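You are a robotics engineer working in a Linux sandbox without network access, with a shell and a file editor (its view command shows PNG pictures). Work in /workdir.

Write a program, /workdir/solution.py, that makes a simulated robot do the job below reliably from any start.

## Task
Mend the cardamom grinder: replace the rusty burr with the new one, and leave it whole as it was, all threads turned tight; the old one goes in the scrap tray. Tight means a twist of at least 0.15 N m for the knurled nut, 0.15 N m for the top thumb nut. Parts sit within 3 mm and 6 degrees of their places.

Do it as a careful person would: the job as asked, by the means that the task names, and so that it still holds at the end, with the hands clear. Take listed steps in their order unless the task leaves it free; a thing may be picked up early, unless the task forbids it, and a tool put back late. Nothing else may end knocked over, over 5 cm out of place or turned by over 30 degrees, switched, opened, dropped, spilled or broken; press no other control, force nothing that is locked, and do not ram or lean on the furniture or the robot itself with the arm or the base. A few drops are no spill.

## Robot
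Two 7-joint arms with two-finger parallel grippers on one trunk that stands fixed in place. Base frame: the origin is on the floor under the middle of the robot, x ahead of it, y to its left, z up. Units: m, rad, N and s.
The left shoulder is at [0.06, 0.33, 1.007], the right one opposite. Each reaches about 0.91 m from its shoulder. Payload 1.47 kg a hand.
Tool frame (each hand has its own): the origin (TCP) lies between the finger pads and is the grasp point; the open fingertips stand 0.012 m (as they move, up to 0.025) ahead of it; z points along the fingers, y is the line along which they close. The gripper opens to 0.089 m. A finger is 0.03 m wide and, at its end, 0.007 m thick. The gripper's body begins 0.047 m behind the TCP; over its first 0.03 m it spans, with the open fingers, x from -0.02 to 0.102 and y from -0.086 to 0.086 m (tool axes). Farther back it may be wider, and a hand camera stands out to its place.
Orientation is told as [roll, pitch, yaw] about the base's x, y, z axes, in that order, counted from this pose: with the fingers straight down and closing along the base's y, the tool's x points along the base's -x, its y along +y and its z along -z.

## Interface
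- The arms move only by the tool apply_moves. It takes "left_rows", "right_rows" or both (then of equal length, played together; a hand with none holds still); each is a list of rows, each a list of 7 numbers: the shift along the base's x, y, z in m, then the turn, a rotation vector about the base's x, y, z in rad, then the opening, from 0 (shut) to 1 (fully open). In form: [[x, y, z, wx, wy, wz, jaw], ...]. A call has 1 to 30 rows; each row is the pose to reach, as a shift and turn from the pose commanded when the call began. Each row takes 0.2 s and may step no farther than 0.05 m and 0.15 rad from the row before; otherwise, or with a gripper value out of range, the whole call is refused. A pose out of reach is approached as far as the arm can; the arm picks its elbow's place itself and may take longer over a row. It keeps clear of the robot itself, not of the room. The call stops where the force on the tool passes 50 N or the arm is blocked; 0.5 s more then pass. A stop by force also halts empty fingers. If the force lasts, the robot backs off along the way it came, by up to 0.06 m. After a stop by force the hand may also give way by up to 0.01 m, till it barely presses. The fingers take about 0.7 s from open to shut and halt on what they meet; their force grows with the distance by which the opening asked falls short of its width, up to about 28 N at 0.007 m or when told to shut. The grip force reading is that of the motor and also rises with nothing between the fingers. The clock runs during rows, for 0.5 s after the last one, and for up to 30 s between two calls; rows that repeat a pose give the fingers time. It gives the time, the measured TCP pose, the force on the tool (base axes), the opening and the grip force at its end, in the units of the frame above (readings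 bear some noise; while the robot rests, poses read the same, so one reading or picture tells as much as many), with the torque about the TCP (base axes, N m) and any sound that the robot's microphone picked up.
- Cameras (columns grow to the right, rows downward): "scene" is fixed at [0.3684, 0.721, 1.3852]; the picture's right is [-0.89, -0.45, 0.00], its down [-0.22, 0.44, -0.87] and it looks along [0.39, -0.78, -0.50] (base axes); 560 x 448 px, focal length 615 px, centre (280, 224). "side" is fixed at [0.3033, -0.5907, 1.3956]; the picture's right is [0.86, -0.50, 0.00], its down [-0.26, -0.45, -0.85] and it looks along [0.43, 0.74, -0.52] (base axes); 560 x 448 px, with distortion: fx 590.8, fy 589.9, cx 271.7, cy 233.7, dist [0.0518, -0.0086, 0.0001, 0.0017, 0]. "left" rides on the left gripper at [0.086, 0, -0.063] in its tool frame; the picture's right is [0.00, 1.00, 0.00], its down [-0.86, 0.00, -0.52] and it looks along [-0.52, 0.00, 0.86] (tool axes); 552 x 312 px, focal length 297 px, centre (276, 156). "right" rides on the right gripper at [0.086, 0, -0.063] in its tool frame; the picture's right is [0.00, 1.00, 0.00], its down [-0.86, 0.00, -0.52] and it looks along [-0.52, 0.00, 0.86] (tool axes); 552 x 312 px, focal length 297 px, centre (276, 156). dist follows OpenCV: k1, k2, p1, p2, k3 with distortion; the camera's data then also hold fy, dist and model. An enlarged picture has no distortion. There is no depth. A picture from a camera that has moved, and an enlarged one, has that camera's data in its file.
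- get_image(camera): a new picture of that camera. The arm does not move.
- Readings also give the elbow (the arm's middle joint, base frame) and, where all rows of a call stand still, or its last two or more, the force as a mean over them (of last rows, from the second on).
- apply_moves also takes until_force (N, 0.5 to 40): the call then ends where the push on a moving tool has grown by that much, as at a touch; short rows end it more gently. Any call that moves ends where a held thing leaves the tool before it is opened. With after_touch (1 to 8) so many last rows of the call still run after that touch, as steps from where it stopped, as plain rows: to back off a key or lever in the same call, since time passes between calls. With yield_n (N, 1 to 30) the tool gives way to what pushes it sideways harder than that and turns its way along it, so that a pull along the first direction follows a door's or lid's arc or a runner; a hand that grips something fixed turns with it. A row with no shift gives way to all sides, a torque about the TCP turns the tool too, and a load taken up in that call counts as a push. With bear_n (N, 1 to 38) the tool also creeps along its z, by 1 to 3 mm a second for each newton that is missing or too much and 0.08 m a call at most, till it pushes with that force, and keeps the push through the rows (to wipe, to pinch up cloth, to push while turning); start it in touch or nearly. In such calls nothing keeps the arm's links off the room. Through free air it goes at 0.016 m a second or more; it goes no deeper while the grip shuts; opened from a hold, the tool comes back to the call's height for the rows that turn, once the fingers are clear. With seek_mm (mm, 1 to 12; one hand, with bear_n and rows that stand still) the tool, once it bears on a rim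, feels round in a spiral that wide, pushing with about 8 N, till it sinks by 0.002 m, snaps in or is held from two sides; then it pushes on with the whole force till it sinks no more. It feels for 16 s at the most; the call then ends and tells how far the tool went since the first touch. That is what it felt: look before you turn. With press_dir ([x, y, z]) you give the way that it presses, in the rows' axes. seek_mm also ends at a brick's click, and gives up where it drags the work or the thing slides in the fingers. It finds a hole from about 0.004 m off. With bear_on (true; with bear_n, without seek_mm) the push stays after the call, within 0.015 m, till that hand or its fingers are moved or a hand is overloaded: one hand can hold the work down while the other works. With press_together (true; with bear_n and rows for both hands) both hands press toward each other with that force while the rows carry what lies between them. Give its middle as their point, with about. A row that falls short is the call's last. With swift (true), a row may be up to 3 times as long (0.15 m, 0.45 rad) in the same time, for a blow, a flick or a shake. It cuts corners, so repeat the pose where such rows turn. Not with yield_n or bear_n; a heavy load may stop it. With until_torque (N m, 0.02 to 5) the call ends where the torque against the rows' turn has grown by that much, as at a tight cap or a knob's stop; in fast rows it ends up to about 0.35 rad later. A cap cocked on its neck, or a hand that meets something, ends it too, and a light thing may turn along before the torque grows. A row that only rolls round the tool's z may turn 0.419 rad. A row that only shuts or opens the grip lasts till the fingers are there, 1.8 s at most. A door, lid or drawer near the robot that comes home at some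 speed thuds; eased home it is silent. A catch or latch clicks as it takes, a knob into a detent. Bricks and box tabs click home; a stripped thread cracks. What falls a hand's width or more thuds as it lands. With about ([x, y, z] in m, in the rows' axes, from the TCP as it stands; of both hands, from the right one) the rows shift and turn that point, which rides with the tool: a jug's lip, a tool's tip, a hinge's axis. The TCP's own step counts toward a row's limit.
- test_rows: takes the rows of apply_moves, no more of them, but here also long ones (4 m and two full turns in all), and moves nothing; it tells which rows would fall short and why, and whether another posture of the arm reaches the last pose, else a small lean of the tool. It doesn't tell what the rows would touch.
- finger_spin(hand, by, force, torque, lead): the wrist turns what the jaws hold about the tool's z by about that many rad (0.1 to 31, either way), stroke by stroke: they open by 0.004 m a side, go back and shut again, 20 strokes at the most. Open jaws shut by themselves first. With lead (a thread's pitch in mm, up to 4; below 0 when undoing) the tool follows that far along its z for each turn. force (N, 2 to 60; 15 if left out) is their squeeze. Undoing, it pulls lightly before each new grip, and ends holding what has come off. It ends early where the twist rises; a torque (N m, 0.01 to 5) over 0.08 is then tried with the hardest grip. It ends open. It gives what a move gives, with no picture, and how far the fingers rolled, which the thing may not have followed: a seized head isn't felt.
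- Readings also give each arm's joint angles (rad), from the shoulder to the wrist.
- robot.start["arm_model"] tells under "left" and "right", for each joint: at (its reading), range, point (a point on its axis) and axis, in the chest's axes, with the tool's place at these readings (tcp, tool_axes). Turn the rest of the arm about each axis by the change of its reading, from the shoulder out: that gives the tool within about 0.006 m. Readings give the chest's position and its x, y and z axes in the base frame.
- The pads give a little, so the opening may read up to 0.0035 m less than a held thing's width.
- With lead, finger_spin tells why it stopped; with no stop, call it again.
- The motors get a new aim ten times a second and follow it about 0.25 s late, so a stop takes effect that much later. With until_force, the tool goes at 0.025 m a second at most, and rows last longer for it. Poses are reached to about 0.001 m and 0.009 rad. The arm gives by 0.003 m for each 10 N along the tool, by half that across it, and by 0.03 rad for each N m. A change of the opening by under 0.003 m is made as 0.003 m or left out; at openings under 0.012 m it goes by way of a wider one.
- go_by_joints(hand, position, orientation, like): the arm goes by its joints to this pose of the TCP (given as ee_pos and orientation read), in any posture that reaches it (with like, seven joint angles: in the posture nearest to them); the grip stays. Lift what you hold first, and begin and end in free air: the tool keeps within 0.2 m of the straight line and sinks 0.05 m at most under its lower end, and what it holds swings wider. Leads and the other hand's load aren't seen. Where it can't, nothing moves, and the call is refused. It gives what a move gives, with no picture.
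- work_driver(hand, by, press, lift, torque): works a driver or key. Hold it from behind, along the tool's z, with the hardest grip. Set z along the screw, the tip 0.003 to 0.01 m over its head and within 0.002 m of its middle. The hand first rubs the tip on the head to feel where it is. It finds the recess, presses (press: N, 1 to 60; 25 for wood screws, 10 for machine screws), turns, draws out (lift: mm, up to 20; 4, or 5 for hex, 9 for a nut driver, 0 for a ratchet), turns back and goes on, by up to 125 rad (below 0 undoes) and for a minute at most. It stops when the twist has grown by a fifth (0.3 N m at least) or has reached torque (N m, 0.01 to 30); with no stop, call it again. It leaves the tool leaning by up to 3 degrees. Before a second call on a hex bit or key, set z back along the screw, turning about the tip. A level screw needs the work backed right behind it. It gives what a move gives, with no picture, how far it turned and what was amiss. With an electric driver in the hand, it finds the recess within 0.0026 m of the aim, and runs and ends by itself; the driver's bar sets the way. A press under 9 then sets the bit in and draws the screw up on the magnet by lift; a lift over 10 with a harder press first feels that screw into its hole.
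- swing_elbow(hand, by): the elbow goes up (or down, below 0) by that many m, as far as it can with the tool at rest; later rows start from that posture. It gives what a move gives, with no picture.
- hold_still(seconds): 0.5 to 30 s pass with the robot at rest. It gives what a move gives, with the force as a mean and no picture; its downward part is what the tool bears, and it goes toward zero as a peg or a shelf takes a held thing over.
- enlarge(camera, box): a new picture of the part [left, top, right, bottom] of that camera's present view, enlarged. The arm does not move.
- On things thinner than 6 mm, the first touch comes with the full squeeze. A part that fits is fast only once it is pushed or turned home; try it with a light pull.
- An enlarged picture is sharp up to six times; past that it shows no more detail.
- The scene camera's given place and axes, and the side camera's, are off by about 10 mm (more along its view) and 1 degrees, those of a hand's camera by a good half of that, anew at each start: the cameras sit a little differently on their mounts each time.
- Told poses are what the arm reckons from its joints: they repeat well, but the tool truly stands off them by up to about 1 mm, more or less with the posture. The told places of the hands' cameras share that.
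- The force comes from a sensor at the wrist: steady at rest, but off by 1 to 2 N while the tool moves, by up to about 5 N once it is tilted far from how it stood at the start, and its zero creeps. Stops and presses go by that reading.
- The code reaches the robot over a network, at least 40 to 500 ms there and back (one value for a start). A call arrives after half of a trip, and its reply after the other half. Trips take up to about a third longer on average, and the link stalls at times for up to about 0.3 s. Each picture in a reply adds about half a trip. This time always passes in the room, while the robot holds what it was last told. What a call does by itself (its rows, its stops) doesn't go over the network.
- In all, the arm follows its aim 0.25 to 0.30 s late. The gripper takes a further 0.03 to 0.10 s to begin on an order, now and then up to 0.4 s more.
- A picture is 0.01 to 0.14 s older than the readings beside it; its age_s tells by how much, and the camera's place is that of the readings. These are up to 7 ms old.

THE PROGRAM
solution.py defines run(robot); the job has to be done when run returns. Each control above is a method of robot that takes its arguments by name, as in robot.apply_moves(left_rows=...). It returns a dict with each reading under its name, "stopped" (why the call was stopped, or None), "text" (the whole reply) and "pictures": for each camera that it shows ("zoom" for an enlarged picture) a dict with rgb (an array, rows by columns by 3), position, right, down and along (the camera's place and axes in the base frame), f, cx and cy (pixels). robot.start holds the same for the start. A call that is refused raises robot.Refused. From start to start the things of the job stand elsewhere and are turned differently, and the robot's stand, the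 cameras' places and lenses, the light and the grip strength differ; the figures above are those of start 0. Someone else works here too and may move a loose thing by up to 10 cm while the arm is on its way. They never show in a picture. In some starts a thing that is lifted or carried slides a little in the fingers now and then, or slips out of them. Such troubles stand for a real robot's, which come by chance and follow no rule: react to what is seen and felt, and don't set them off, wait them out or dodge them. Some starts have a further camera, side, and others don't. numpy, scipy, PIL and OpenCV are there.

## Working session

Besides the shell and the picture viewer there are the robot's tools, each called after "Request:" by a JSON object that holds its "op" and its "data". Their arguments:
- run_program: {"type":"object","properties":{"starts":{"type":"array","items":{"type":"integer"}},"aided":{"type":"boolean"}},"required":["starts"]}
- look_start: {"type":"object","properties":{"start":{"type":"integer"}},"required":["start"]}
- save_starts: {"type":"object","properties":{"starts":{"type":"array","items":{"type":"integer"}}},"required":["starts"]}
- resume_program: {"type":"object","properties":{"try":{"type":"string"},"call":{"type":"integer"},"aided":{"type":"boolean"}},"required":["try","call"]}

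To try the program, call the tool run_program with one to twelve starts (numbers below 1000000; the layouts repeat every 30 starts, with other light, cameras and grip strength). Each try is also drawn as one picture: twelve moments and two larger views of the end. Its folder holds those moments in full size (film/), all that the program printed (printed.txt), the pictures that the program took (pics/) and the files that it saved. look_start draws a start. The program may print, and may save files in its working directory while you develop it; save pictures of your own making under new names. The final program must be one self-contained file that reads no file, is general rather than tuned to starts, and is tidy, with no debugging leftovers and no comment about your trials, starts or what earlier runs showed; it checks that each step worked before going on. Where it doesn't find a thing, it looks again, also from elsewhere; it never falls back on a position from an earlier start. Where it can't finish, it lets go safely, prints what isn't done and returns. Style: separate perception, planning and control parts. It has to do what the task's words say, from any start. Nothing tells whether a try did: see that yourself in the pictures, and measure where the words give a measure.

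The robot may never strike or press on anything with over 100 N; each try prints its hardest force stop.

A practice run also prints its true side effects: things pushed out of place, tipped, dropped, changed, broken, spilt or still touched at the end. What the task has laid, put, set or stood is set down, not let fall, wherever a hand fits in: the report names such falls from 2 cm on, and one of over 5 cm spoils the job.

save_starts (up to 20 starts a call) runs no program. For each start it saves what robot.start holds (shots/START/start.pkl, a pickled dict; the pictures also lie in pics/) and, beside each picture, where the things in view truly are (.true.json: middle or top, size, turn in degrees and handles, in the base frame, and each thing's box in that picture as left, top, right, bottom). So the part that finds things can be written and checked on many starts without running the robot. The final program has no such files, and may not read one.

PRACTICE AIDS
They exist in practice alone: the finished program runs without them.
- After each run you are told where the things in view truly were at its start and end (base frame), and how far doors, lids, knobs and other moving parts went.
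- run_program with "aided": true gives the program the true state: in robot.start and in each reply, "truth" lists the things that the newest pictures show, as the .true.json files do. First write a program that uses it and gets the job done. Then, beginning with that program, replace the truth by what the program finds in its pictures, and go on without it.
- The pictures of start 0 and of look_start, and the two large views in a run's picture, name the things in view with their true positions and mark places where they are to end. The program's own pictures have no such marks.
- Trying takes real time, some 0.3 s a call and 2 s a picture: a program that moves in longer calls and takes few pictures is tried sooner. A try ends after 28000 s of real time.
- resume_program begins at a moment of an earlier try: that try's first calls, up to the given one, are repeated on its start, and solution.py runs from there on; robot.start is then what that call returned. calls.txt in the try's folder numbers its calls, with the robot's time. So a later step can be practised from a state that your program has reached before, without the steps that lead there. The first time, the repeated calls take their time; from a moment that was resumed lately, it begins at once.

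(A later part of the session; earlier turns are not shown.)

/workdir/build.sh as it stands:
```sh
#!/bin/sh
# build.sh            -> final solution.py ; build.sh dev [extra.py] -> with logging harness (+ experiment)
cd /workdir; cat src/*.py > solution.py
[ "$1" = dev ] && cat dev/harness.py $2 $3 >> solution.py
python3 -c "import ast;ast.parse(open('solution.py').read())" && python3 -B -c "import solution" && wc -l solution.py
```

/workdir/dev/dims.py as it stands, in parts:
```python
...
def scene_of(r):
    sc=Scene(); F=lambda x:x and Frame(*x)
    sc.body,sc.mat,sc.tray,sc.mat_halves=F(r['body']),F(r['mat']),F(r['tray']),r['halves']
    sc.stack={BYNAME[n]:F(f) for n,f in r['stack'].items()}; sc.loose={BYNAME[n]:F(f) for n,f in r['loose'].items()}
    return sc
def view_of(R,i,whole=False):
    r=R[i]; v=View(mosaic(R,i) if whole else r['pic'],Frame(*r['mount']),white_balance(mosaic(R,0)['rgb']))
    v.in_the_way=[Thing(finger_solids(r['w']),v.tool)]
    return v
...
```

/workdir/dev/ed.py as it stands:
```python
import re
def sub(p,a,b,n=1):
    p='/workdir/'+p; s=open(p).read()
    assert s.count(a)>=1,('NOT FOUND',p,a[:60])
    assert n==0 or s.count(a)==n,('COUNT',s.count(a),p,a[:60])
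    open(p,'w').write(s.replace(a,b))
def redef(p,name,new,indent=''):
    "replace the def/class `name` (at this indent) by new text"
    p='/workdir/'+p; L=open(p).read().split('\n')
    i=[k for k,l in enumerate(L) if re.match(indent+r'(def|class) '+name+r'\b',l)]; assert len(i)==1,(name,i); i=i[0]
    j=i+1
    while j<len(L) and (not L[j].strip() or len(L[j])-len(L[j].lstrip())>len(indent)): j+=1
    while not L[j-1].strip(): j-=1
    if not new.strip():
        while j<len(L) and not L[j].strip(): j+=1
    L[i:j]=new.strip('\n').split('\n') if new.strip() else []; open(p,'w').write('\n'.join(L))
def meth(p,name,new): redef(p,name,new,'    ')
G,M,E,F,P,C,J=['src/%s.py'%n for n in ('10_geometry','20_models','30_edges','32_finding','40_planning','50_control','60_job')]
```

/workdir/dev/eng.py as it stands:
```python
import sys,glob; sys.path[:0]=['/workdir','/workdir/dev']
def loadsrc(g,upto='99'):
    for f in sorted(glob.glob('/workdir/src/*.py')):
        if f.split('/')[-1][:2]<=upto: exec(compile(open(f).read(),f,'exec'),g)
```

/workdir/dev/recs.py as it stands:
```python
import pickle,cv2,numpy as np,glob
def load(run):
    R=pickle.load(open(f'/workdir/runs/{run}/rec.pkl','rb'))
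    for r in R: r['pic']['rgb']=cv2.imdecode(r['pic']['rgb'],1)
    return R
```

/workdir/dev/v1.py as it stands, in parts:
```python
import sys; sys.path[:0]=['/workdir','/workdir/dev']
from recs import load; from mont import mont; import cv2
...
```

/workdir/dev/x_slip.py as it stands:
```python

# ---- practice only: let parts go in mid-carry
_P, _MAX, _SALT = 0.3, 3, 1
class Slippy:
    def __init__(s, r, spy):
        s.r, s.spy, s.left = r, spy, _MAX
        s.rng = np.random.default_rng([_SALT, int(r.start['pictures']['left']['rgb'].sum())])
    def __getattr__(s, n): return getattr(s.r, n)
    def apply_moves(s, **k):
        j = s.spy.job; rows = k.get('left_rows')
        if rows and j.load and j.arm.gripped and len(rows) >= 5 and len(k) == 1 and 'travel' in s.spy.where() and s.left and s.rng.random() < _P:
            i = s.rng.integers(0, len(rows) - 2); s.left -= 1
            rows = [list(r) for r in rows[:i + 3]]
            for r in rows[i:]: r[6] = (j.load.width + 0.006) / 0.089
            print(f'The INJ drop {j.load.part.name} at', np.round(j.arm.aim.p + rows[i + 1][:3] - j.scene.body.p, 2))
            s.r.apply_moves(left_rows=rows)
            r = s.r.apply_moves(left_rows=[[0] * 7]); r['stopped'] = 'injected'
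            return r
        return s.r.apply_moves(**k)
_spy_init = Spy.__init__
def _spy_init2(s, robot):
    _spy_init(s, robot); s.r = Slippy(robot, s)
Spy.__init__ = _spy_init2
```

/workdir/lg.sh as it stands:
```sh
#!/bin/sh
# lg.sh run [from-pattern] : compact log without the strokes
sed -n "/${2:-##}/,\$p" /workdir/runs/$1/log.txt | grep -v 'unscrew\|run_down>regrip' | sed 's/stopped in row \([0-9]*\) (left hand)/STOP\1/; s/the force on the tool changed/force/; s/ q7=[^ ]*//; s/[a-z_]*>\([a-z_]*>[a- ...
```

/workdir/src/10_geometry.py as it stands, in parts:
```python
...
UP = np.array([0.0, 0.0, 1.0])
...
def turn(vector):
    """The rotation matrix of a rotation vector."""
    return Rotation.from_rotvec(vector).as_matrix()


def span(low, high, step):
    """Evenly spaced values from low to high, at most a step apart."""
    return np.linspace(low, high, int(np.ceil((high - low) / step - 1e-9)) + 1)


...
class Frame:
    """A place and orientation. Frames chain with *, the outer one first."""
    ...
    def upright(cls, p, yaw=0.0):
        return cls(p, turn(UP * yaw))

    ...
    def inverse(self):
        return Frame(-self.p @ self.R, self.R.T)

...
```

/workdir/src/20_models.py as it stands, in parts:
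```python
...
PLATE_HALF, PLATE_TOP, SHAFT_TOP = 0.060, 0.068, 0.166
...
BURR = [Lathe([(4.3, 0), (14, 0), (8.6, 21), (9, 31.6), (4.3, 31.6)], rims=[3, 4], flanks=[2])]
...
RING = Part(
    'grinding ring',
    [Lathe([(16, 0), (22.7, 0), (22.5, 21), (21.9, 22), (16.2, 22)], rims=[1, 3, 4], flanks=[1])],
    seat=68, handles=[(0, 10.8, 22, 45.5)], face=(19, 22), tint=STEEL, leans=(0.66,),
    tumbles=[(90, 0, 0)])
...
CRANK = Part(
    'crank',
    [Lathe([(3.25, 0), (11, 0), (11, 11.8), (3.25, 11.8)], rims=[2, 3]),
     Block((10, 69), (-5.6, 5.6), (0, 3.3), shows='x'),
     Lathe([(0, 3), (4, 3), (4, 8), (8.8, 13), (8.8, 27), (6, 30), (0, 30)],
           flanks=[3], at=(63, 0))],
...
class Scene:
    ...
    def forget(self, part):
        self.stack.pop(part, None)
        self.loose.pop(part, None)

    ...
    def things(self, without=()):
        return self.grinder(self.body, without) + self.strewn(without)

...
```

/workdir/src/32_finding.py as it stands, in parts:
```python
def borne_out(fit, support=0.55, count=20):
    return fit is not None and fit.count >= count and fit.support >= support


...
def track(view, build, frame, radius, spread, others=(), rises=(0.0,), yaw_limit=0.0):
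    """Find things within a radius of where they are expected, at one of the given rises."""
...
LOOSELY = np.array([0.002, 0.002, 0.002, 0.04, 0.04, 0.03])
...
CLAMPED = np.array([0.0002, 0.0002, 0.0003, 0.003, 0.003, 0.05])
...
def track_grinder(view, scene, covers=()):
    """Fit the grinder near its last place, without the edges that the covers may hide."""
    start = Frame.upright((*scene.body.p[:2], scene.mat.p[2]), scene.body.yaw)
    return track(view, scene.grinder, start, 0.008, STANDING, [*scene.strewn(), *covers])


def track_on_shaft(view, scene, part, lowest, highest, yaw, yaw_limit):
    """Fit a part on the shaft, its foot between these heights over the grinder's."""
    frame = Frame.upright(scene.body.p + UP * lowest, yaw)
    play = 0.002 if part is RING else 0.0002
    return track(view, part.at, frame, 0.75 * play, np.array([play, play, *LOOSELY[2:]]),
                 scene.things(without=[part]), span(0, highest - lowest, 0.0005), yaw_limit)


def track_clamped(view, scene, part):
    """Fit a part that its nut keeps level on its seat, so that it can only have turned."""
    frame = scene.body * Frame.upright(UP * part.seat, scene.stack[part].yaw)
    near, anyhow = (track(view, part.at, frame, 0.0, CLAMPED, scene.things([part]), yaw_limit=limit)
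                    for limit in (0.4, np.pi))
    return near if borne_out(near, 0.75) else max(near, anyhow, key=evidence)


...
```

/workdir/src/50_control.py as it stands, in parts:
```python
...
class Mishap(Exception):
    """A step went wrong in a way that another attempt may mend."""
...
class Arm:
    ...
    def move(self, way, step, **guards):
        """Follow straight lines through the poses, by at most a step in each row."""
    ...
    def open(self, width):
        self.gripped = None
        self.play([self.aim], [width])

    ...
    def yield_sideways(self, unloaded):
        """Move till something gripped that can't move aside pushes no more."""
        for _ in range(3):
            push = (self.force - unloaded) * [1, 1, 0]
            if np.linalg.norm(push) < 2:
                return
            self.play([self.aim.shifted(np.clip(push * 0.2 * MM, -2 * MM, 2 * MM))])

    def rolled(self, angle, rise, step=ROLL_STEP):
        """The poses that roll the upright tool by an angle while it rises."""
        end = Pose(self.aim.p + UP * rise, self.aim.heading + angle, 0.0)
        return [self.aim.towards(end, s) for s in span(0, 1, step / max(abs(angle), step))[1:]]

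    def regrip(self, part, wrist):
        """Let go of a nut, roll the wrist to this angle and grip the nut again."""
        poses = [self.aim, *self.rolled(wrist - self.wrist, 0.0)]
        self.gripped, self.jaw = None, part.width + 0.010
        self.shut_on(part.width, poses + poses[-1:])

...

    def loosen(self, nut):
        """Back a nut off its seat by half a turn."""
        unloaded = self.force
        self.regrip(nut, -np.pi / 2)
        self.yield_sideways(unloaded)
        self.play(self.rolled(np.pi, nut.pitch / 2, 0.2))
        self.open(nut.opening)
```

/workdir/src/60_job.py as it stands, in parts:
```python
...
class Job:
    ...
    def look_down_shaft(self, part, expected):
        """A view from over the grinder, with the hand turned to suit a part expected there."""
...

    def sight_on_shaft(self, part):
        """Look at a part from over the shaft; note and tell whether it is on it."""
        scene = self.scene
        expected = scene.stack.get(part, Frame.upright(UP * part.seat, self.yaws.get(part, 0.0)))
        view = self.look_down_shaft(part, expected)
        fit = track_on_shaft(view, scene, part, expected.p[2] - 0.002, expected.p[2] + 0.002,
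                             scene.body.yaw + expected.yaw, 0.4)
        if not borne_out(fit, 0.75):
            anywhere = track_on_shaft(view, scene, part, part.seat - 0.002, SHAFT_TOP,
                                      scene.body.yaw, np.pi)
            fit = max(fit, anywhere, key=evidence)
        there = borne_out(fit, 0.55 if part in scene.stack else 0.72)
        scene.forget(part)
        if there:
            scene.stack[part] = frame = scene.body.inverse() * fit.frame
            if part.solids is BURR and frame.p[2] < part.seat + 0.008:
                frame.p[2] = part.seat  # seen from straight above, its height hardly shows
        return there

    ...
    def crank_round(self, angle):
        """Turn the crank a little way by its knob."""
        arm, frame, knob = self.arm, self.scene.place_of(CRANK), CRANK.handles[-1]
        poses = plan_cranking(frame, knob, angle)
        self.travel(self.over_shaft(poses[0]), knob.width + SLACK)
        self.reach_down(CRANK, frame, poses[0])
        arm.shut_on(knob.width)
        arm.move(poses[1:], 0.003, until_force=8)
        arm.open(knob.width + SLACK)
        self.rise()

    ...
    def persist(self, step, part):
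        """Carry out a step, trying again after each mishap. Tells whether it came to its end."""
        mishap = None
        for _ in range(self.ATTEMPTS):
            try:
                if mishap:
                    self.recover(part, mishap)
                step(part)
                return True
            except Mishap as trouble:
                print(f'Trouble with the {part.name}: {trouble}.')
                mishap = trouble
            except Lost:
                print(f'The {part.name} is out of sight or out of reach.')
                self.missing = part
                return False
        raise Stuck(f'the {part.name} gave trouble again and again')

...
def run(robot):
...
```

```bash
cd /workdir; ./lg.sh 032_start130 'fit thumb nut' 220 | grep -v 'pic[0-9]\| ~ \|track' | sed -n '/thumb nut is tight/,/16.6/p' | head -32 | cut -c1-210;  echo ----; ./lg.sh 032_start131 'fit knurled' 220 | grep -v 'pic[0-9]\| ~ \|track' | sed -n '/-51.9/,/-66.7/p' | head -36 | cut -c1-210
```

```text
The thumb nut is tight: .32 N m.
367 t=766.0 yaw_error>rise r2 p=[.687 .1086 .9537] F=[-.5 .0 -.1] Mz=.0 w=.0364 
368 t=770.4 look_down_shaft>travel r17 p=[.6864 .1084 .9459] F=[-.5 .4 -.2] Mz=-.01 w=.0364 
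The yaw of crank 15.6
370 t=773.0 reach_for_nut>travel r6 p=[.6871 .1083 .9461] F=[-.4 .2 .3] Mz=.0 w=.0364 
371 t=774.0 reach_for_nut>reach_down r1 p=[.6871 .1086 .9421] F=[-.4 .0 .1] Mz=.0 w=.0364 
372 t=776.4 >reach_down>lower r8 p=[.6869 .1082 .9198] F=[-.6 .5 .1] Mz=.01 w=.0364 
373 t=779.4 fit>regrip>shut_on r7 p=[.6866 .1086 .92] F=[-2.9 1.5 .4] Mz=-.01 w=.0237 
374 t=780.3 loosen>yield_sideways r1 p=[.6866 .1086 .92] F=[-.1 -.3 -.1] Mz=.0 w=.0237 
375 t=784.3 square_up>loosen r16 p=[.6868 .1086 .9202] F=[-1.4 .8 .0] Mz=-.22 w=.0237 crank[.702 .083 .896]y-60t0 b nut[.686 .108 .903]y123t0 
376 t=785.5 loosen>open r1 p=[.6869 .1086 .9204] F=[-.5 .4 -.2] Mz=.0 w=.0368 
377 t=786.8 yaw_error>rise r2 p=[.6868 .1088 .9542] F=[-.4 .3 -.2] Mz=.0 w=.0368 
378 t=791.0 look_down_shaft>travel r17 p=[.6871 .108 .9461] F=[-.1 .0 .1] Mz=.0 w=.0335 
The yaw of crank 16.3
380 t=793.0 crank_round>travel r3 p=[.7194 .0542 .9447] F=[-1.0 -.4 .1] Mz=.0 w=.0308 
381 t=794.0 crank_round>reach_down r1 p=[.7198 .0545 .9418] F=[-.3 .1 .0] Mz=.0 w=.0308 
382 t=796.2 it>reach_down>lower r7 p=[.7197 .0542 .9226] F=[-.3 .2 .0] Mz=.0 w=.0308 
383 t=797.4 crank_round>shut_on r1 p=[.7194 .0539 .9229] F=[-1.6 -.2 .3] Mz=.02 w=.0172 crank[.702 .083 .896]y-59t0 d nut[.686 .108 .876]y122t0 b nut[.686 .108 .903]y124t0 
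384 t=799.0 square_up>crank_round r5 p=[.7163 .0511 .9231] F=[-2.8 -2.0 .0] Mz=-.06 w=.0172 body[.685 .106 .82]y-47t0 burr[.686 .106 .82]y-135t0 ring[.686 .106 .816]y-45t0 opper[.686 .105 .842]y-46t0 crank[.701
385 t=800.2 crank_round>open r1 p=[.718 .0532 .9228] F=[-.3 .0 -.1] Mz=.0 w=.0308 
386 t=801.4 crank_round>rise r1 p=[.7175 .0537 .9529] F=[-.6 .2 .4] Mz=.0 w=.0308 
387 t=802.4 crank_round>rise r1 p=[.716 .0518 .9527] F=[-.4 .2 -.1] Mz=.0 w=.0308 
388 t=804.1 look_down_shaft>travel r3 p=[.6866 .1086 .9449] F=[-.4 .0 .0] Mz=.0 w=.0348 
The yaw of crank 16.6
The thumb nut is tight: .22 N m.
507 t=989.8 yaw_error>rise r2 p=[.6811 .0963 .9535] F=[-.2 .2 .0] Mz=.0 w=.0364 
508 t=990.9 yaw_error>rise r1 p=[.6818 .0979 .9538] F=[-.4 .1 .1] Mz=.01 w=.0364 
509 t=994.6 look_down_shaft>travel r14 p=[.6814 .0961 .9459] F=[-.5 .0 .4] Mz=.0 w=.0364 
510 t=995.6 look_down_shaft>travel r1 p=[.6804 .0976 .945] F=[-.1 -.2 .4] Mz=.0 w=.0364 
The yaw of crank 1.5
512 t=997.1 fit>rise r1 p=[.6806 .0977 .9531] F=[-.2 .1 .2] Mz=.0 w=.0364 
513 t=999.5 look_down_shaft>travel r8 p=[.6811 .0978 .9448] F=[-.1 .0 .5] Mz=.01 w=.0364 
----
The yaw of hopper -51.9
245 t=590.9 swing>travel r24 p=[.7016 .2605 .944] F=[1.1 .7 .4] Mz=.01 w=.0421 
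246 t=592.5 swing>reach_down r2 p=[.7012 .2604 .9088] F=[.4 .1 .5] Mz=.03 w=.0421 
247 t=595.7 fit>reach_down>lower r11 p=[.7018 .2601 .8773] F=[.9 .5 .7] Mz=.01 w=.0421 
248 t=600.1 square_up>swing r17 p=[.7013 .26 .8769] F=[.6 .7 .2] Mz=.0 w=.0421 opper[.701 .26 .842]y85t0 
249 t=601.4 square_up>swing r1 p=[.7009 .2601 .877] F=[.7 .4 .3] Mz=.02 w=.0421 
250 t=603.1 swing>rise r3 p=[.7015 .2602 .9406] F=[.5 .3 -.3] Mz=.01 w=.0417 
251 t=604.4 yaw_error>rise r1 p=[.7011 .2599 .9416] F=[.8 .6 .3] Mz=.01 w=.0421 
252 t=608.3 look_down_shaft>travel r14 p=[.7012 .2599 .944] F=[.5 .4 .2] Mz=.02 w=.0328 
The yaw of hopper -55.3
254 t=615.0 swing>travel r24 p=[.7013 .2598 .9448] F=[.4 .3 .5] Mz=.02 w=.0417 
255 t=616.4 swing>reach_down r2 p=[.7012 .2607 .909] F=[.8 .4 .7] Mz=.02 w=.0421 
256 t=619.7 fit>reach_down>lower r11 p=[.7013 .2595 .8765] F=[.7 .4 .1] Mz=.02 w=.0417 opper[.702 .26 .842]y84t0 
257 t=624.2 square_up>swing r17 p=[.7017 .2599 .8777] F=[.7 .5 .0] Mz=.0 w=.0421 
258 t=625.4 square_up>swing r1 p=[.701 .2605 .8774] F=[.6 .2 .4] Mz=.01 w=.0421 
259 t=627.0 swing>rise r3 p=[.7011 .2593 .9413] F=[.7 .1 -.2] Mz=.0 w=.0421 
260 t=631.0 look_down_shaft>travel r14 p=[.7016 .2595 .9451] F=[.7 .8 .2] Mz=.02 w=.0328 
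The yaw of hopper -57.8
262 t=633.6 swing>travel r1 p=[.7019 .2593 .9455] F=[.6 .6 .2] Mz=.01 w=.0421 
263 t=635.0 swing>reach_down r2 p=[.7018 .2603 .9093] F=[.1 .5 -.2] Mz=.02 w=.0417 
264 t=638.4 fit>reach_down>lower r11 p=[.7015 .2597 .8823] F=[.2 .5 .6] Mz=.03 w=.0421 STOP11: force 
Trouble with the knurled nut: the fingers met something.
265 t=639.8 recover>open r1 p=[.7015 .2597 .8824] F=[.4 .3 .1] Mz=.02 w=.055 
266 t=641.3 recover>rise r2 p=[.7017 .2599 .9188] F=[.1 .1 -.1] Mz=.02 w=.055 
267 t=643.7 look_down_shaft>travel r6 p=[.7015 .26 .9458] F=[.6 .5 .1] Mz=.02 w=.046 
269 t=645.6 reach_for_nut>travel r1 p=[.7016 .2599 .9448] F=[.6 .6 .2] Mz=.02 w=.046 
270 t=647.1 reach_for_nut>reach_down r2 p=[.7013 .2599 .9099] F=[.6 .7 .4] Mz=.0 w=.046 
271 t=648.9 t>reach_down>lower r4 p=[.7014 .2599 .8979] F=[.5 .2 .2] Mz=.02 w=.046 
273 t=656.0 run_down>run_down r10 p=[.7012 .2597 .8977] F=[3.6 -3.0 .8] Mz=.0 w=.0331 d nut[.701 .26 .876]y63t0 STOP10: the torque grew by the amount 
274 t=657.4 run_down>open r1 p=[.7005 .2606 .8976] F=[.6 .2 .1] Mz=.03 w=.0464 
275 t=658.9 yaw_error>rise r2 p=[.7 .2599 .9408] F=[.6 .8 .2] Mz=.01 w=.0464 
276 t=662.0 look_down_shaft>travel r10 p=[.7005 .2606 .9453] F=[.4 .5 .2] Mz=.01 w=.0331 
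The yaw of hopper -66.7
```

```bash
cd /workdir; cat > /tmp/e1.py <<'EOF'
import sys; sys.path.insert(0,'/workdir/dev')
from ed import *
redef(F,'track_clamped','''
def track_clamped(view, scene, part):
    """Fit a part that its nut keeps level on its seat, so that it can only have turned."""
    frame = scene.body * Frame.upright(UP * part.seat, scene.stack[part].yaw)
    return max((track(view, part.at, frame, 0.0, CLAMPED, scene.things([part]), yaw_limit=limit)
                for limit in (0.4, part.period / 2)), key=evidence)
''')
redef(F,'track_on_shaft','''
def track_on_shaft(view, scene, part, expected):
    """Fit a part on the shaft: near where it is expected, or else at any height and turn."""
    play = 0.002 if part is RING else 0.0002
    spread = np.array([play, play, *LOOSELY[2:]])

    def between(lowest, highest, yaw_limit):
        frame = Frame.upright(scene.body.p + UP * lowest, scene.body.yaw + expected.yaw)
        return track(view, part.at, frame, 0.75 * play, spread, scene.things(without=[part]),
                     span(0, highest - lowest, 0.0005), yaw_limit)

    near = between(expected.p[2] - 0.002, expected.p[2] + 0.002, 0.4)
    if borne_out(near, 0.75) and not part.period:
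        return near
    return max(near, between(part.seat - 0.002, SHAFT_TOP, part.period / 2), key=evidence)
''')
meth(J,'sight_on_shaft','''
    def sight_on_shaft(self, part):
        """Look at a part from over the shaft; note and tell whether it is on it."""
        scene = self.scene
        expected = scene.stack.get(part, Frame.upright(UP * part.seat, self.yaws.get(part, 0.0)))
        fit = track_on_shaft(self.look_down_shaft(part, expected), scene, part, expected)
        there = borne_out(fit, 0.55 if part in scene.stack else 0.72)
        scene.forget(part)
        if there:
            scene.stack[part] = frame = scene.body.inverse() * fit.frame
            if part.solids is BURR and frame.p[2] < part.seat + 0.008:
                frame.p[2] = part.seat  # seen from straight above, its height hardly shows
        return there
''')
meth(C,'loosen','''
    def loosen(self, nut):
        """Back a nut off its seat by half turns, till it turns freely."""
        force, twist = self.force, self.twist
        for _ in range(4):
            self.regrip(nut, -np.pi / 2)
            self.yield_sideways(force)
            self.play(self.rolled(np.pi, nut.pitch / 2))
            if abs(self.twist - twist) < 0.06:
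                return self.open(nut.opening)
        raise Mishap('it does not come loose')
''')
sub(J,"arm.move(poses[1:], 0.003, until_force=8)","arm.move(poses[1:], 0.003, until_force=4)")
EOF
python3 /tmp/e1.py; ./build.sh; cat > dev/t_yaw3.py <<'EOF'
"fits of hopper and crank on the shaft against the truth"
from dims import *
import glob,os
from multiprocessing import Pool
def one(run):
    try: R=load(os.path.basename(run))
    except Exception: return []
    row=[]
    for i,r in enumerate(R):
        if not r['tag'].endswith(('sight_on_shaft','look_down_shaft')): continue
        sc=scene_of(r); ye='yaw_error' in r['tag']; top=sorted(sc.stack,key=lambda p:p.seat)
        if len(top)<2: continue
        part=top[-2] if ye else top[-1]
        if not part.period: continue
        v=view_of(R,i); sc.body=track_grinder(v,sc).frame; t=r['T']['grinder '+part.name]
        f=track_clamped(v,sc,part) if ye else track_on_shaft(v,sc,part,sc.stack[part])
        e=(f.frame.yaw-np.radians(t['yaw'])+part.period/2)%part.period-part.period/2
        row.append([int(run.split('start')[1]),i,part is CRANK,ye,np.degrees(e),f.support,(f.frame.p[2]-sc.body.p[2]-part.seat)*1e3])
    return row
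A=np.array(sum(Pool(2).map(one,sorted(glob.glob('/workdir/runs/02[67]*')+glob.glob('/workdir/runs/03[02]*'))),[]),float)
np.set_printoptions(precision=1)
for c in (0,1):
    for y in (0,1):
        B=A[(A[:,2]==c)&(A[:,3]==y)][:,4:]; print('crank'*c or 'hopper','clamped'*y,len(B),B.mean(0),B.min(0),B.max(0))
print(A[(abs(A[:,4])>2.2)|(A[:,5]<.7)])
EOF
cd dev; python3 t_yaw3.py
```

```text
2205 solution.py
hopper  59 [ 0.  1. -0.] [-0.9  0.9 -0.1] [0.9 1.  0.2]
hopper clamped 65 [ 0.   1.  -0.1] [-0.8  1.  -0.3] [1.1 1.  0.1]
crank  60 [0.3 0.9 2.5] [-0.9  0.8  1.6] [4.3 1.  3.1]
crank clamped 58 [0.4 0.9 0. ] [-1.3  0.7 -0.2] [1.5 1.  0.2]
[[101.   65.    1.    0.    4.    0.8   2.4]
 [107.   29.    1.    0.    3.8   0.8   2.6]
 [120.   29.    1.    0.    2.5   0.8   2.2]
 [121.   29.    1.    0.    3.1   0.8   2.3]
 [124.   29.    1.    0.    3.5   0.8   1.9]
 [124.   35.    1.    0.    4.2   0.8   2.2]
 [124.   41.    1.    0.    4.3   0.8   2.2]
 [131.   93.    1.    1.   -0.9   0.7  -0. ]]
```

```bash
cd /workdir; sed -i 's/_P, _MAX, _SALT = .*/_P, _MAX, _SALT = 0.2, 3, 2/' dev/x_slip.py; sed -i "s/^WHERE = .*/WHERE = {n for c in (Job, Arm) for n in vars(c)} - {'play', 'move', 'persist', 'work', 'look', 'take', '__init__', 'fly', 'look_down_shaft'}/" dev/harness.py; ./build.sh dev dev/x_slip.py
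```

```text
2327 solution.py
```

Request:
{"op": "run_program", "data": {"starts": [132,133,134,135,136,137,138,139,140,141,142,143], "aided": true}}

```text
start 132: the program ran to its end; ended at 477 s after 213 calls; force stops 0; side effects: cm hopper on the floor; cm hopper does not stay where it was left; picture: runs/033_start132/film.png
truly, at the start (base frame, m): cardamom grinder body middle [0.692, 0.173, 0.82], turned -62.0 degrees; new burr middle [0.746, 0.028, 0.752], turned 100.0 degrees; grinding ring middle [0.692, 0.173, 0.816], turned -62.0 degrees; grinder hopper middle [0.692, 0.173, 0.842], turned -62.0 degrees; grinder crank middle [0.69, 0.143, 0.896], turned -92.0 degrees; knurled nut middle [0.692, 0.173, 0.876], turned -62.0 degrees; top thumb nut middle [0.692, 0.173, 0.903], turned -62.0 degrees; rusty burr middle [0.692, 0.173, 0.82], turned -62.0 degrees; scrap top [0.707, -0.074, 0.741], turned 23.0 degrees
truly, at the end (base frame, m): cardamom grinder body middle [0.692, 0.173, 0.82], turned -62.0 degrees; new burr middle [0.746, 0.028, 0.752], turned 100.0 degrees; grinding ring middle [0.692, 0.173, 0.816], turned -62.0 degrees; grinder hopper middle [-0.06, 0.37, -8.549], turned 143.0 degrees; grinder crank middle [0.701, 0.289, 0.747], turned -12.0 degrees; knurled nut middle [0.724, 0.328, 0.742], turned 157.0 degrees; top thumb nut middle [0.756, 0.279, 0.747], turned 106.0 degrees; rusty burr middle [0.692, 0.173, 0.82], turned -62.0 degrees; scrap top [0.707, -0.074, 0.741], turned 23.0 degrees; clean tag middle [0.61, -0.408, 0.767], turned 0.0 degrees; dry tag middle [0.61, -0.368, 0.767], turned 0.0 degrees; tag block middle [0.61, -0.388, 0.735], turned -90.0 degrees
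Stopped: the hopper cannot be got at.
Not done: scrap the rusty burr, fit the new burr, fit the grinding ring, fit the hopper, fit the knurled nut, t =477.3

start 133: the program ran to its end; ended at 298 s after 167 calls; force stops 0; side effects: none; picture: runs/033_start133/film.png
truly, at the start (base frame, m): cardamom grinder body middle [0.66, 0.075, 0.82], turned -49.0 degrees; new burr middle [0.588, -0.11, 0.752], turned -88.0 degrees; grinding ring middle [0.66, 0.075, 0.816], turned -49.0 degrees; grinder hopper middle [0.66, 0.075, 0.842], turned -49.0 degrees; grinder crank middle [0.666, 0.045, 0.896], turned -79.0 degrees; knurled nut middle [0.66, 0.075, 0.876], turned -49.0 degrees; top thumb nut middle [0.66, 0.075, 0.903], turned -49.0 degrees; rusty burr middle [0.66, 0.075, 0.82], turned -49.0 degrees; scrap top [0.668, -0.105, 0.741], turned -173.0 degrees
truly, at the end (base frame, m): cardamom grinder body middle [0.66, 0.074, 0.82], turned -49.0 degrees; new burr middle [0.588, -0.11, 0.752], turned -88.0 degrees; grinding ring middle [0.66, 0.074, 0.816], turned -49.0 degrees; grinder hopper middle [0.589, 0.193, 0.766], turned -19.0 degrees; grinder crank middle [0.754, 0.198, 0.752], turned 0.0 degrees; knurled nut middle [0.674, 0.237, 0.742], turned -157.0 degrees; top thumb nut middle [0.679, 0.182, 0.748], turned -137.0 degrees; rusty burr middle [0.66, 0.074, 0.82], turned -49.0 degrees; scrap top [0.668, -0.105, 0.741], turned -173.0 degrees; dry tag middle [0.56, -0.468, 0.767], turned 0.0 degrees; clean tag middle [0.56, -0.508, 0.767], turned 0.0 degrees
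Stopped: the thumb nut cannot be got at.
Not done: scrap the rusty burr, fit the new burr, fit the grinding ring, fit the hopper, fit the knurled nut, t =297.6

start 134: the program ran to its end; ended at 328 s after 159 calls; force stops 0; side effects: none; picture: runs/033_start134/film.png
truly, at the start (base frame, m): cardamom grinder body middle [0.659, 0.142, 0.82], turned -68.0 degrees; new burr middle [0.58, -0.015, 0.752], turned -92.0 degrees; grinding ring middle [0.659, 0.142, 0.816], turned -68.0 degrees; grinder hopper middle [0.659, 0.142, 0.842], turned -68.0 degrees; grinder crank middle [0.655, 0.112, 0.896], turned -98.0 degrees; knurled nut middle [0.659, 0.142, 0.876], turned -68.0 degrees; top thumb nut middle [0.659, 0.142, 0.903], turned -68.0 degrees; rusty burr middle [0.659, 0.142, 0.82], turned -68.0 degrees; scrap top [0.684, -0.041, 0.741], turned 35.0 degrees
truly, at the end (base frame, m): cardamom grinder body middle [0.659, 0.142, 0.82], turned -68.0 degrees; new burr middle [0.58, -0.015, 0.752], turned -92.0 degrees; grinding ring middle [0.659, 0.142, 0.816], turned -68.0 degrees; grinder hopper middle [0.6, 0.265, 0.766], turned -1.0 degrees; grinder crank middle [0.683, -0.018, 0.751], turned 82.0 degrees; knurled nut middle [0.668, 0.294, 0.742], turned 87.0 degrees; top thumb nut middle [0.744, 0.242, 0.747], turned 114.0 degrees; rusty burr middle [0.659, 0.142, 0.82], turned -68.0 degrees; scrap top [0.69, -0.021, 0.741], turned 50.0 degrees; clean tag middle [0.56, -0.408, 0.767], turned 0.0 degrees; dry tag middle [0.56, -0.368, 0.767], turned 0.0 degrees; tag block middle [0.56, -0.388, 0.735], turned -90.0 degrees
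Stopped: the crank cannot be got at.
Not done: scrap the rusty burr, fit the new burr, fit the grinding ring, fit the hopper, fit the knurled nut, t =327.5

start 135: the program ran to its end; ended at 909 s after 463 calls; force stops 0; side effects: none; picture: runs/033_start135/film.png
truly, at the start (base frame, m): cardamom grinder body middle [0.66, 0.154, 0.82], turned -98.0 degrees; new burr middle [0.64, -0.004, 0.752], turned -57.0 degrees; grinding ring middle [0.66, 0.154, 0.816], turned -98.0 degrees; grinder hopper middle [0.66, 0.154, 0.842], turned -98.0 degrees; grinder crank middle [0.641, 0.13, 0.896], turned -128.0 degrees; knurled nut middle [0.66, 0.154, 0.876], turned -98.0 degrees; top thumb nut middle [0.66, 0.154, 0.903], turned -98.0 degrees; rusty burr middle [0.66, 0.154, 0.82], turned -98.0 degrees; scrap top [0.751, -0.038, 0.741], turned -94.0 degrees
truly, at the end (base frame, m): cardamom grinder body middle [0.66, 0.154, 0.82], turned -99.0 degrees; new burr middle [0.66, 0.153, 0.82], turned -50.0 degrees; grinding ring middle [0.66, 0.154, 0.816], turned -90.0 degrees; grinder hopper middle [0.66, 0.154, 0.842], turned 81.0 degrees; grinder crank middle [0.642, 0.13, 0.896], turned -128.0 degrees; knurled nut middle [0.66, 0.154, 0.876], turned 80.0 degrees; top thumb nut middle [0.66, 0.154, 0.903], turned 42.0 degrees; rusty burr middle [0.751, -0.038, 0.756], turned -118.0 degrees; scrap top [0.751, -0.038, 0.741], turned -94.0 degrees; clean tag middle [0.61, -0.358, 0.767], turned 0.0 degrees; dry tag middle [0.61, -0.318, 0.767], turned 0.0 degrees; tag block middle [0.61, -0.338, 0.735], turned -90.0 degrees
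The thumb nut is tight: 0.23 N m.
The grinder is mended.
t =908.7

start 136: the program ran to its end; ended at 740 s after 394 calls; force stops 0; side effects: none; picture: runs/033_start136/film.png
truly, at the start (base frame, m): cardamom grinder body middle [0.699, 0.116, 0.82], turned -108.0 degrees; new burr middle [0.68, -0.042, 0.752], turned 28.0 degrees; grinding ring middle [0.699, 0.116, 0.816], turned -108.0 degrees; grinder hopper middle [0.699, 0.116, 0.842], turned -108.0 degrees; grinder crank middle [0.676, 0.096, 0.896], turned -138.0 degrees; knurled nut middle [0.699, 0.116, 0.876], turned -108.0 degrees; top thumb nut middle [0.699, 0.116, 0.903], turned -108.0 degrees; rusty burr middle [0.699, 0.116, 0.82], turned -108.0 degrees; scrap top [0.784, -0.076, 0.741], turned -87.0 degrees; small tea glass middle [0.61, 0.455, 0.764], turned -90.0 degrees
truly, at the end (base frame, m): cardamom grinder body middle [0.699, 0.116, 0.82], turned -107.0 degrees; new burr middle [0.699, 0.117, 0.82], turned 2.0 degrees; grinding ring middle [0.699, 0.117, 0.816], turned -47.0 degrees; grinder hopper middle [0.699, 0.116, 0.842], turned -107.0 degrees; grinder crank middle [0.678, 0.094, 0.896], turned -134.0 degrees; knurled nut middle [0.699, 0.116, 0.876], turned 35.0 degrees; top thumb nut middle [0.699, 0.116, 0.903], turned 56.0 degrees; rusty burr middle [0.783, -0.076, 0.756], turned -123.0 degrees; scrap top [0.784, -0.076, 0.741], turned -87.0 degrees; clean tag middle [0.61, -0.408, 0.767], turned 0.0 degrees; dry tag middle [0.61, -0.368, 0.767], turned 0.0 degrees; tag block middle [0.61, -0.388, 0.735], turned -90.0 degrees
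The thumb nut is tight: 0.22 N m.
The grinder is mended.
t =739.8

start 137: the program ran to its end; ended at 413 s after 186 calls; force stops 0; side effects: none; picture: runs/033_start137/film.png
truly, at the start (base frame, m): cardamom grinder body middle [0.692, 0.242, 0.82], turned -74.0 degrees; new burr middle [0.628, -0.023, 0.752], turned 64.0 degrees; grinding ring middle [0.692, 0.242, 0.816], turned -74.0 degrees; grinder hopper middle [0.692, 0.242, 0.842], turned -74.0 degrees; grinder crank middle [0.685, 0.212, 0.896], turned -104.0 degrees; knurled nut middle [0.692, 0.242, 0.876], turned -74.0 degrees; top thumb nut middle [0.692, 0.242, 0.903], turned -74.0 degrees; rusty burr middle [0.692, 0.242, 0.82], turned -74.0 degrees; scrap top [0.748, -0.022, 0.741], turned -92.0 degrees; small tea glass middle [0.61, 0.505, 0.764], turned -90.0 degrees; small tea glass middle [0.61, 0.59, 0.764], turned -90.0 degrees
truly, at the end (base frame, m): cardamom grinder body middle [0.692, 0.242, 0.82], turned -74.0 degrees; new burr middle [0.628, -0.024, 0.752], turned 64.0 degrees; grinding ring middle [0.692, 0.242, 0.816], turned -74.0 degrees; grinder hopper middle [0.636, 0.362, 0.766], turned -162.0 degrees; grinder crank middle [0.718, 0.132, 0.747], turned -12.0 degrees; knurled nut middle [0.697, 0.11, 0.742], turned 76.0 degrees; top thumb nut middle [0.696, 0.389, 0.747], turned 116.0 degrees; rusty burr middle [0.692, 0.242, 0.82], turned -74.0 degrees; scrap top [0.748, -0.022, 0.741], turned -92.0 degrees; clean tag middle [0.61, -0.358, 0.767], turned 0.0 degrees; dry tag middle [0.61, -0.318, 0.767], turned 0.0 degrees; tag block middle [0.61, -0.338, 0.735], turned -90.0 degrees
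Stopped: the crank cannot be got at.
Not done: scrap the rusty burr, fit the new burr, fit the grinding ring, fit the hopper, fit the knurled nut, t =412.7

start 138: the program ran to its end; ended at 781 s after 407 calls; force stops 0; side effects: none; picture: runs/033_start138/film.png
truly, at the start (base frame, m): cardamom grinder body middle [0.708, 0.252, 0.82], turned -133.0 degrees; new burr middle [0.778, 0.08, 0.752], turned -34.0 degrees; grinding ring middle [0.708, 0.252, 0.816], turned -133.0 degrees; grinder hopper middle [0.708, 0.252, 0.842], turned -133.0 degrees; grinder crank middle [0.679, 0.243, 0.896], turned -163.0 degrees; knurled nut middle [0.708, 0.252, 0.876], turned -133.0 degrees; top thumb nut middle [0.708, 0.252, 0.903], turned -133.0 degrees; rusty burr middle [0.708, 0.252, 0.82], turned -133.0 degrees; scrap top [0.693, -0.001, 0.741], turned -4.0 degrees
truly, at the end (base frame, m): cardamom grinder body middle [0.708, 0.252, 0.82], turned -133.0 degrees; new burr middle [0.708, 0.253, 0.82], turned -30.0 degrees; grinding ring middle [0.708, 0.252, 0.816], turned -133.0 degrees; grinder hopper middle [0.708, 0.252, 0.842], turned 47.0 degrees; grinder crank middle [0.679, 0.243, 0.896], turned -164.0 degrees; knurled nut middle [0.708, 0.252, 0.876], turned 0.0 degrees; top thumb nut middle [0.708, 0.252, 0.903], turned 19.0 degrees; rusty burr middle [0.694, 0.001, 0.756], turned -160.0 degrees; scrap top [0.693, -0.001, 0.741], turned -4.0 degrees; clean tag middle [0.61, -0.358, 0.767], turned 0.0 degrees; dry tag middle [0.61, -0.318, 0.767], turned 0.0 degrees; tag block middle [0.61, -0.338, 0.735], turned -90.0 degrees
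The thumb nut is tight: 0.25 N m.
The grinder is mended.
t =781.0

start 139: the program ran to its end; ended at 385 s after 223 calls; force stops 0; side effects: none; picture: runs/033_start139/film.png
truly, at the start (base frame, m): cardamom grinder body middle [0.657, 0.162, 0.82], turned -92.0 degrees; new burr middle [0.686, 0.286, 0.752], turned -72.0 degrees; grinding ring middle [0.657, 0.162, 0.816], turned -92.0 degrees; grinder hopper middle [0.657, 0.162, 0.842], turned -92.0 degrees; grinder crank middle [0.641, 0.137, 0.896], turned -122.0 degrees; knurled nut middle [0.657, 0.162, 0.876], turned -92.0 degrees; top thumb nut middle [0.657, 0.162, 0.903], turned -92.0 degrees; rusty burr middle [0.657, 0.162, 0.82], turned -92.0 degrees; scrap top [0.695, 0.021, 0.741], turned -90.0 degrees; blue work board middle [0.64, 0.211, 0.731], turned -90.0 degrees; dry tag middle [0.56, -0.268, 0.767], turned 0.0 degrees
truly, at the end (base frame, m): cardamom grinder body middle [0.658, 0.162, 0.82], turned -92.0 degrees; new burr middle [0.686, 0.286, 0.752], turned -72.0 degrees; grinding ring middle [0.658, 0.162, 0.816], turned -92.0 degrees; grinder hopper middle [0.573, 0.299, 0.766], turned 178.0 degrees; grinder crank middle [0.569, 0.026, 0.747], turned -107.0 degrees; knurled nut middle [0.643, 0.329, 0.742], turned 113.0 degrees; top thumb nut middle [0.62, 0.206, 0.816], turned -109.0 degrees; rusty burr middle [0.658, 0.162, 0.82], turned -92.0 degrees; scrap top [0.695, 0.021, 0.741], turned -90.0 degrees; clean tag middle [0.56, -0.308, 0.767], turned 0.0 degrees; dry tag middle [0.56, -0.268, 0.767], turned 0.0 degrees; tag block middle [0.56, -0.288, 0.735], turned -90.0 degrees
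Stopped: the thumb nut cannot be got at.
Not done: scrap the rusty burr, fit the new burr, fit the grinding ring, fit the hopper, fit the knurled nut, t =385.2

start 140: the program ran to its end; ended at 298 s after 168 calls; force stops 0; side effects: cm burr old was dropped, not set down; picture: runs/033_start140/film.png
truly, at the start (base frame, m): cardamom grinder body middle [0.648, 0.074, 0.82], turned -48.0 degrees; new burr middle [0.589, -0.166, 0.752], turned -90.0 degrees; grinding ring middle [0.648, 0.074, 0.816], turned -48.0 degrees; grinder hopper middle [0.648, 0.074, 0.842], turned -48.0 degrees; grinder crank middle [0.654, 0.044, 0.896], turned -78.0 degrees; knurled nut middle [0.648, 0.074, 0.876], turned -48.0 degrees; top thumb nut middle [0.648, 0.074, 0.903], turned -48.0 degrees; rusty burr middle [0.648, 0.074, 0.82], turned -48.0 degrees; scrap top [0.704, -0.085, 0.741], turned 87.0 degrees
truly, at the end (base frame, m): cardamom grinder body middle [0.648, 0.074, 0.82], turned -48.0 degrees; new burr middle [0.59, -0.166, 0.752], turned -90.0 degrees; grinding ring middle [0.593, -0.059, 0.748], turned -42.0 degrees; grinder hopper middle [0.589, 0.2, 0.766], turned -18.0 degrees; grinder crank middle [0.692, 0.239, 0.752], turned 36.0 degrees; knurled nut middle [0.767, 0.223, 0.742], turned 82.0 degrees; top thumb nut middle [0.708, 0.183, 0.747], turned 164.0 degrees; rusty burr middle [0.687, -0.01, 0.748], turned -162.0 degrees; scrap top [0.705, -0.085, 0.741], turned 87.0 degrees; dry tag middle [0.56, -0.468, 0.767], turned 0.0 degrees; clean tag middle [0.56, -0.508, 0.767], turned 0.0 degrees; tag block middle [0.56, -0.488, 0.735], turned -90.0 degrees
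Stopped: the rusty burr cannot be got at.
Not done: scrap the rusty burr, fit the new burr, fit the grinding ring, fit the hopper, fit the knurled nut, t =297.5

start 141: the program ran to its end; ended at 840 s after 437 calls; force stops 0; side effects: none; picture: runs/033_start141/film.png
truly, at the start (base frame, m): cardamom grinder body middle [0.645, 0.072, 0.82], turned -105.0 degrees; new burr middle [0.639, -0.057, 0.752], turned -115.0 degrees; grinding ring middle [0.645, 0.072, 0.816], turned -105.0 degrees; grinder hopper middle [0.645, 0.072, 0.842], turned -105.0 degrees; grinder crank middle [0.623, 0.05, 0.896], turned -135.0 degrees; knurled nut middle [0.645, 0.072, 0.876], turned -105.0 degrees; top thumb nut middle [0.645, 0.072, 0.903], turned -105.0 degrees; rusty burr middle [0.645, 0.072, 0.82], turned -105.0 degrees; scrap top [0.743, -0.129, 0.741], turned -92.0 degrees; small tea glass middle [0.61, 0.405, 0.764], turned -90.0 degrees
truly, at the end (base frame, m): cardamom grinder body middle [0.645, 0.072, 0.82], turned -106.0 degrees; new burr middle [0.645, 0.072, 0.82], turned -135.0 degrees; grinding ring middle [0.645, 0.072, 0.816], turned -104.0 degrees; grinder hopper middle [0.645, 0.072, 0.842], turned -106.0 degrees; grinder crank middle [0.624, 0.05, 0.896], turned -135.0 degrees; knurled nut middle [0.645, 0.072, 0.876], turned 77.0 degrees; top thumb nut middle [0.645, 0.072, 0.903], turned 32.0 degrees; rusty burr middle [0.743, -0.128, 0.756], turned -102.0 degrees; scrap top [0.743, -0.129, 0.741], turned -92.0 degrees; clean tag middle [0.61, -0.458, 0.767], turned 0.0 degrees; dry tag middle [0.61, -0.418, 0.767], turned 0.0 degrees; tag block middle [0.61, -0.438, 0.735], turned -90.0 degrees
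The thumb nut is tight: 0.22 N m.
The grinder is mended.
t =840.3

start 142: the program ran to its end; ended at 729 s after 396 calls; force stops 0; side effects: none; picture: runs/033_start142/film.png
truly, at the start (base frame, m): cardamom grinder body middle [0.669, 0.088, 0.82], turned -105.0 degrees; new burr middle [0.685, -0.076, 0.752], turned -169.0 degrees; grinding ring middle [0.669, 0.088, 0.816], turned -105.0 degrees; grinder hopper middle [0.669, 0.088, 0.842], turned -105.0 degrees; grinder crank middle [0.647, 0.067, 0.896], turned -135.0 degrees; knurled nut middle [0.669, 0.088, 0.876], turned -105.0 degrees; top thumb nut middle [0.669, 0.088, 0.903], turned -105.0 degrees; rusty burr middle [0.669, 0.088, 0.82], turned -105.0 degrees; scrap top [0.77, -0.12, 0.741], turned -92.0 degrees; small tea glass middle [0.61, 0.405, 0.764], turned -90.0 degrees
truly, at the end (base frame, m): cardamom grinder body middle [0.668, 0.089, 0.82], turned -106.0 degrees; new burr middle [0.668, 0.088, 0.82], turned -167.0 degrees; grinding ring middle [0.668, 0.089, 0.816], turned -104.0 degrees; grinder hopper middle [0.668, 0.088, 0.842], turned -106.0 degrees; grinder crank middle [0.647, 0.067, 0.896], turned -135.0 degrees; knurled nut middle [0.668, 0.089, 0.876], turned -18.0 degrees; top thumb nut middle [0.668, 0.089, 0.903], turned -40.0 degrees; rusty burr middle [0.768, -0.118, 0.756], turned -119.0 degrees; scrap top [0.769, -0.12, 0.741], turned -92.0 degrees; dry tag middle [0.61, -0.418, 0.767], turned 0.0 degrees; clean tag middle [0.61, -0.458, 0.767], turned 0.0 degrees; tag block middle [0.61, -0.438, 0.735], turned -90.0 degrees
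The thumb nut is tight: 0.22 N m.
The grinder is mended.
t =728.7

start 143: the program ran to its end; ended at 849 s after 450 calls; force stops 0; side effects: none; picture: runs/033_start143/film.png
truly, at the start (base frame, m): cardamom grinder body middle [0.62, 0.125, 0.82], turned -76.0 degrees; new burr middle [0.605, -0.011, 0.752], turned -50.0 degrees; grinding ring middle [0.62, 0.125, 0.816], turned -76.0 degrees; grinder hopper middle [0.62, 0.125, 0.842], turned -76.0 degrees; grinder crank middle [0.612, 0.096, 0.896], turned -106.0 degrees; knurled nut middle [0.62, 0.125, 0.876], turned -76.0 degrees; top thumb nut middle [0.62, 0.125, 0.903], turned -76.0 degrees; rusty burr middle [0.62, 0.125, 0.82], turned -76.0 degrees; scrap top [0.711, -0.03, 0.741], turned -109.0 degrees; small tea glass middle [0.56, 0.455, 0.764], turned -90.0 degrees
truly, at the end (base frame, m): cardamom grinder body middle [0.621, 0.126, 0.82], turned -77.0 degrees; new burr middle [0.622, 0.126, 0.82], turned -89.0 degrees; grinding ring middle [0.622, 0.126, 0.816], turned -102.0 degrees; grinder hopper middle [0.622, 0.127, 0.842], turned -76.0 degrees; grinder crank middle [0.613, 0.097, 0.896], turned -107.0 degrees; knurled nut middle [0.621, 0.126, 0.876], turned 74.0 degrees; top thumb nut middle [0.621, 0.126, 0.903], turned 72.0 degrees; rusty burr middle [0.712, -0.027, 0.756], turned -93.0 degrees; scrap top [0.711, -0.03, 0.741], turned -109.0 degrees; clean tag middle [0.56, -0.408, 0.767], turned 0.0 degrees; dry tag middle [0.56, -0.368, 0.767], turned 0.0 degrees; tag block middle [0.56, -0.388, 0.735], turned -90.0 degrees
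The thumb nut is tight: 0.23 N m.
The grinder is mended.
t =849.1
```

```bash
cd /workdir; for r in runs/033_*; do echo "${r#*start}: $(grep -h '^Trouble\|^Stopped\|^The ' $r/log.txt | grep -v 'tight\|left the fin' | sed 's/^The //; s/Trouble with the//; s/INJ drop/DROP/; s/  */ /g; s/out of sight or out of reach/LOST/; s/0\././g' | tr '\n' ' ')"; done
```

```text
132: DROP thumb nut at [.06 .1 .06] DROP crank at [-.05 .11 .1 ] crank is LOST.  hopper: the place for it had changed. DROP hopper at [-.06 .01 .21] hopper is LOST. Stopped: the hopper cannot be got at. 
133: DROP thumb nut at [.05 .11 .06]  thumb nut: the hand met something on its way. thumb nut is LOST. Stopped: the thumb nut cannot be got at. 
134: DROP crank at [-. .02 .21]  crank: the jaws did not close on it. crank is LOST. Stopped: the crank cannot be got at. 
135: DROP thumb nut at [.03 .11 .09]  thumb nut: the jaws did not close on it. DROP crank at [.07 .09 .11] DROP grinding ring at [.12 .17 .09] grinder is mended. 
136: DROP new burr at [-.02 -.09 .13]  grinding ring: the jaws did not close on it. grinder is mended. 
137: DROP crank at [-. -.1 .12] crank is LOST. Stopped: the crank cannot be got at. 
138: DROP hopper at [-.03 .05 .22]  crank: the jaws did not close on it. grinder is mended. 
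139: DROP thumb nut at [-.01 .04 .19] thumb nut is LOST. DROP crank at [-.02 .09 .17]  hopper: the fingers met something.  hopper: the fingers met something.  hopper: the fingers met something.  hopper: the fingers met something.  hopper: the fingers met something. Stopped: the thumb nut cannot be got at. 
140: DROP rusty burr at [ .02 -.1 .14] rusty burr is LOST. Stopped: the rusty burr cannot be got at. 
141: DROP knurled nut at [.03 .13 .09]  rusty burr: the place for it had changed.  rusty burr: the place for it had changed. DROP rusty burr at [.12 .02 .11] DROP crank at [.01 . .2 ] grinder is mended. 
142: DROP knurled nut at [.04 .04 .17] DROP thumb nut at [.04 .1 .12] grinder is mended. 
143: DROP hopper at [-.02 .07 .16]  hopper: the place for it had changed. DROP hopper at [-.01 .12 .17]  grinding ring: the jaws did not close on it. DROP knurled nut at [.04 .14 .08] grinder is mended. 
```

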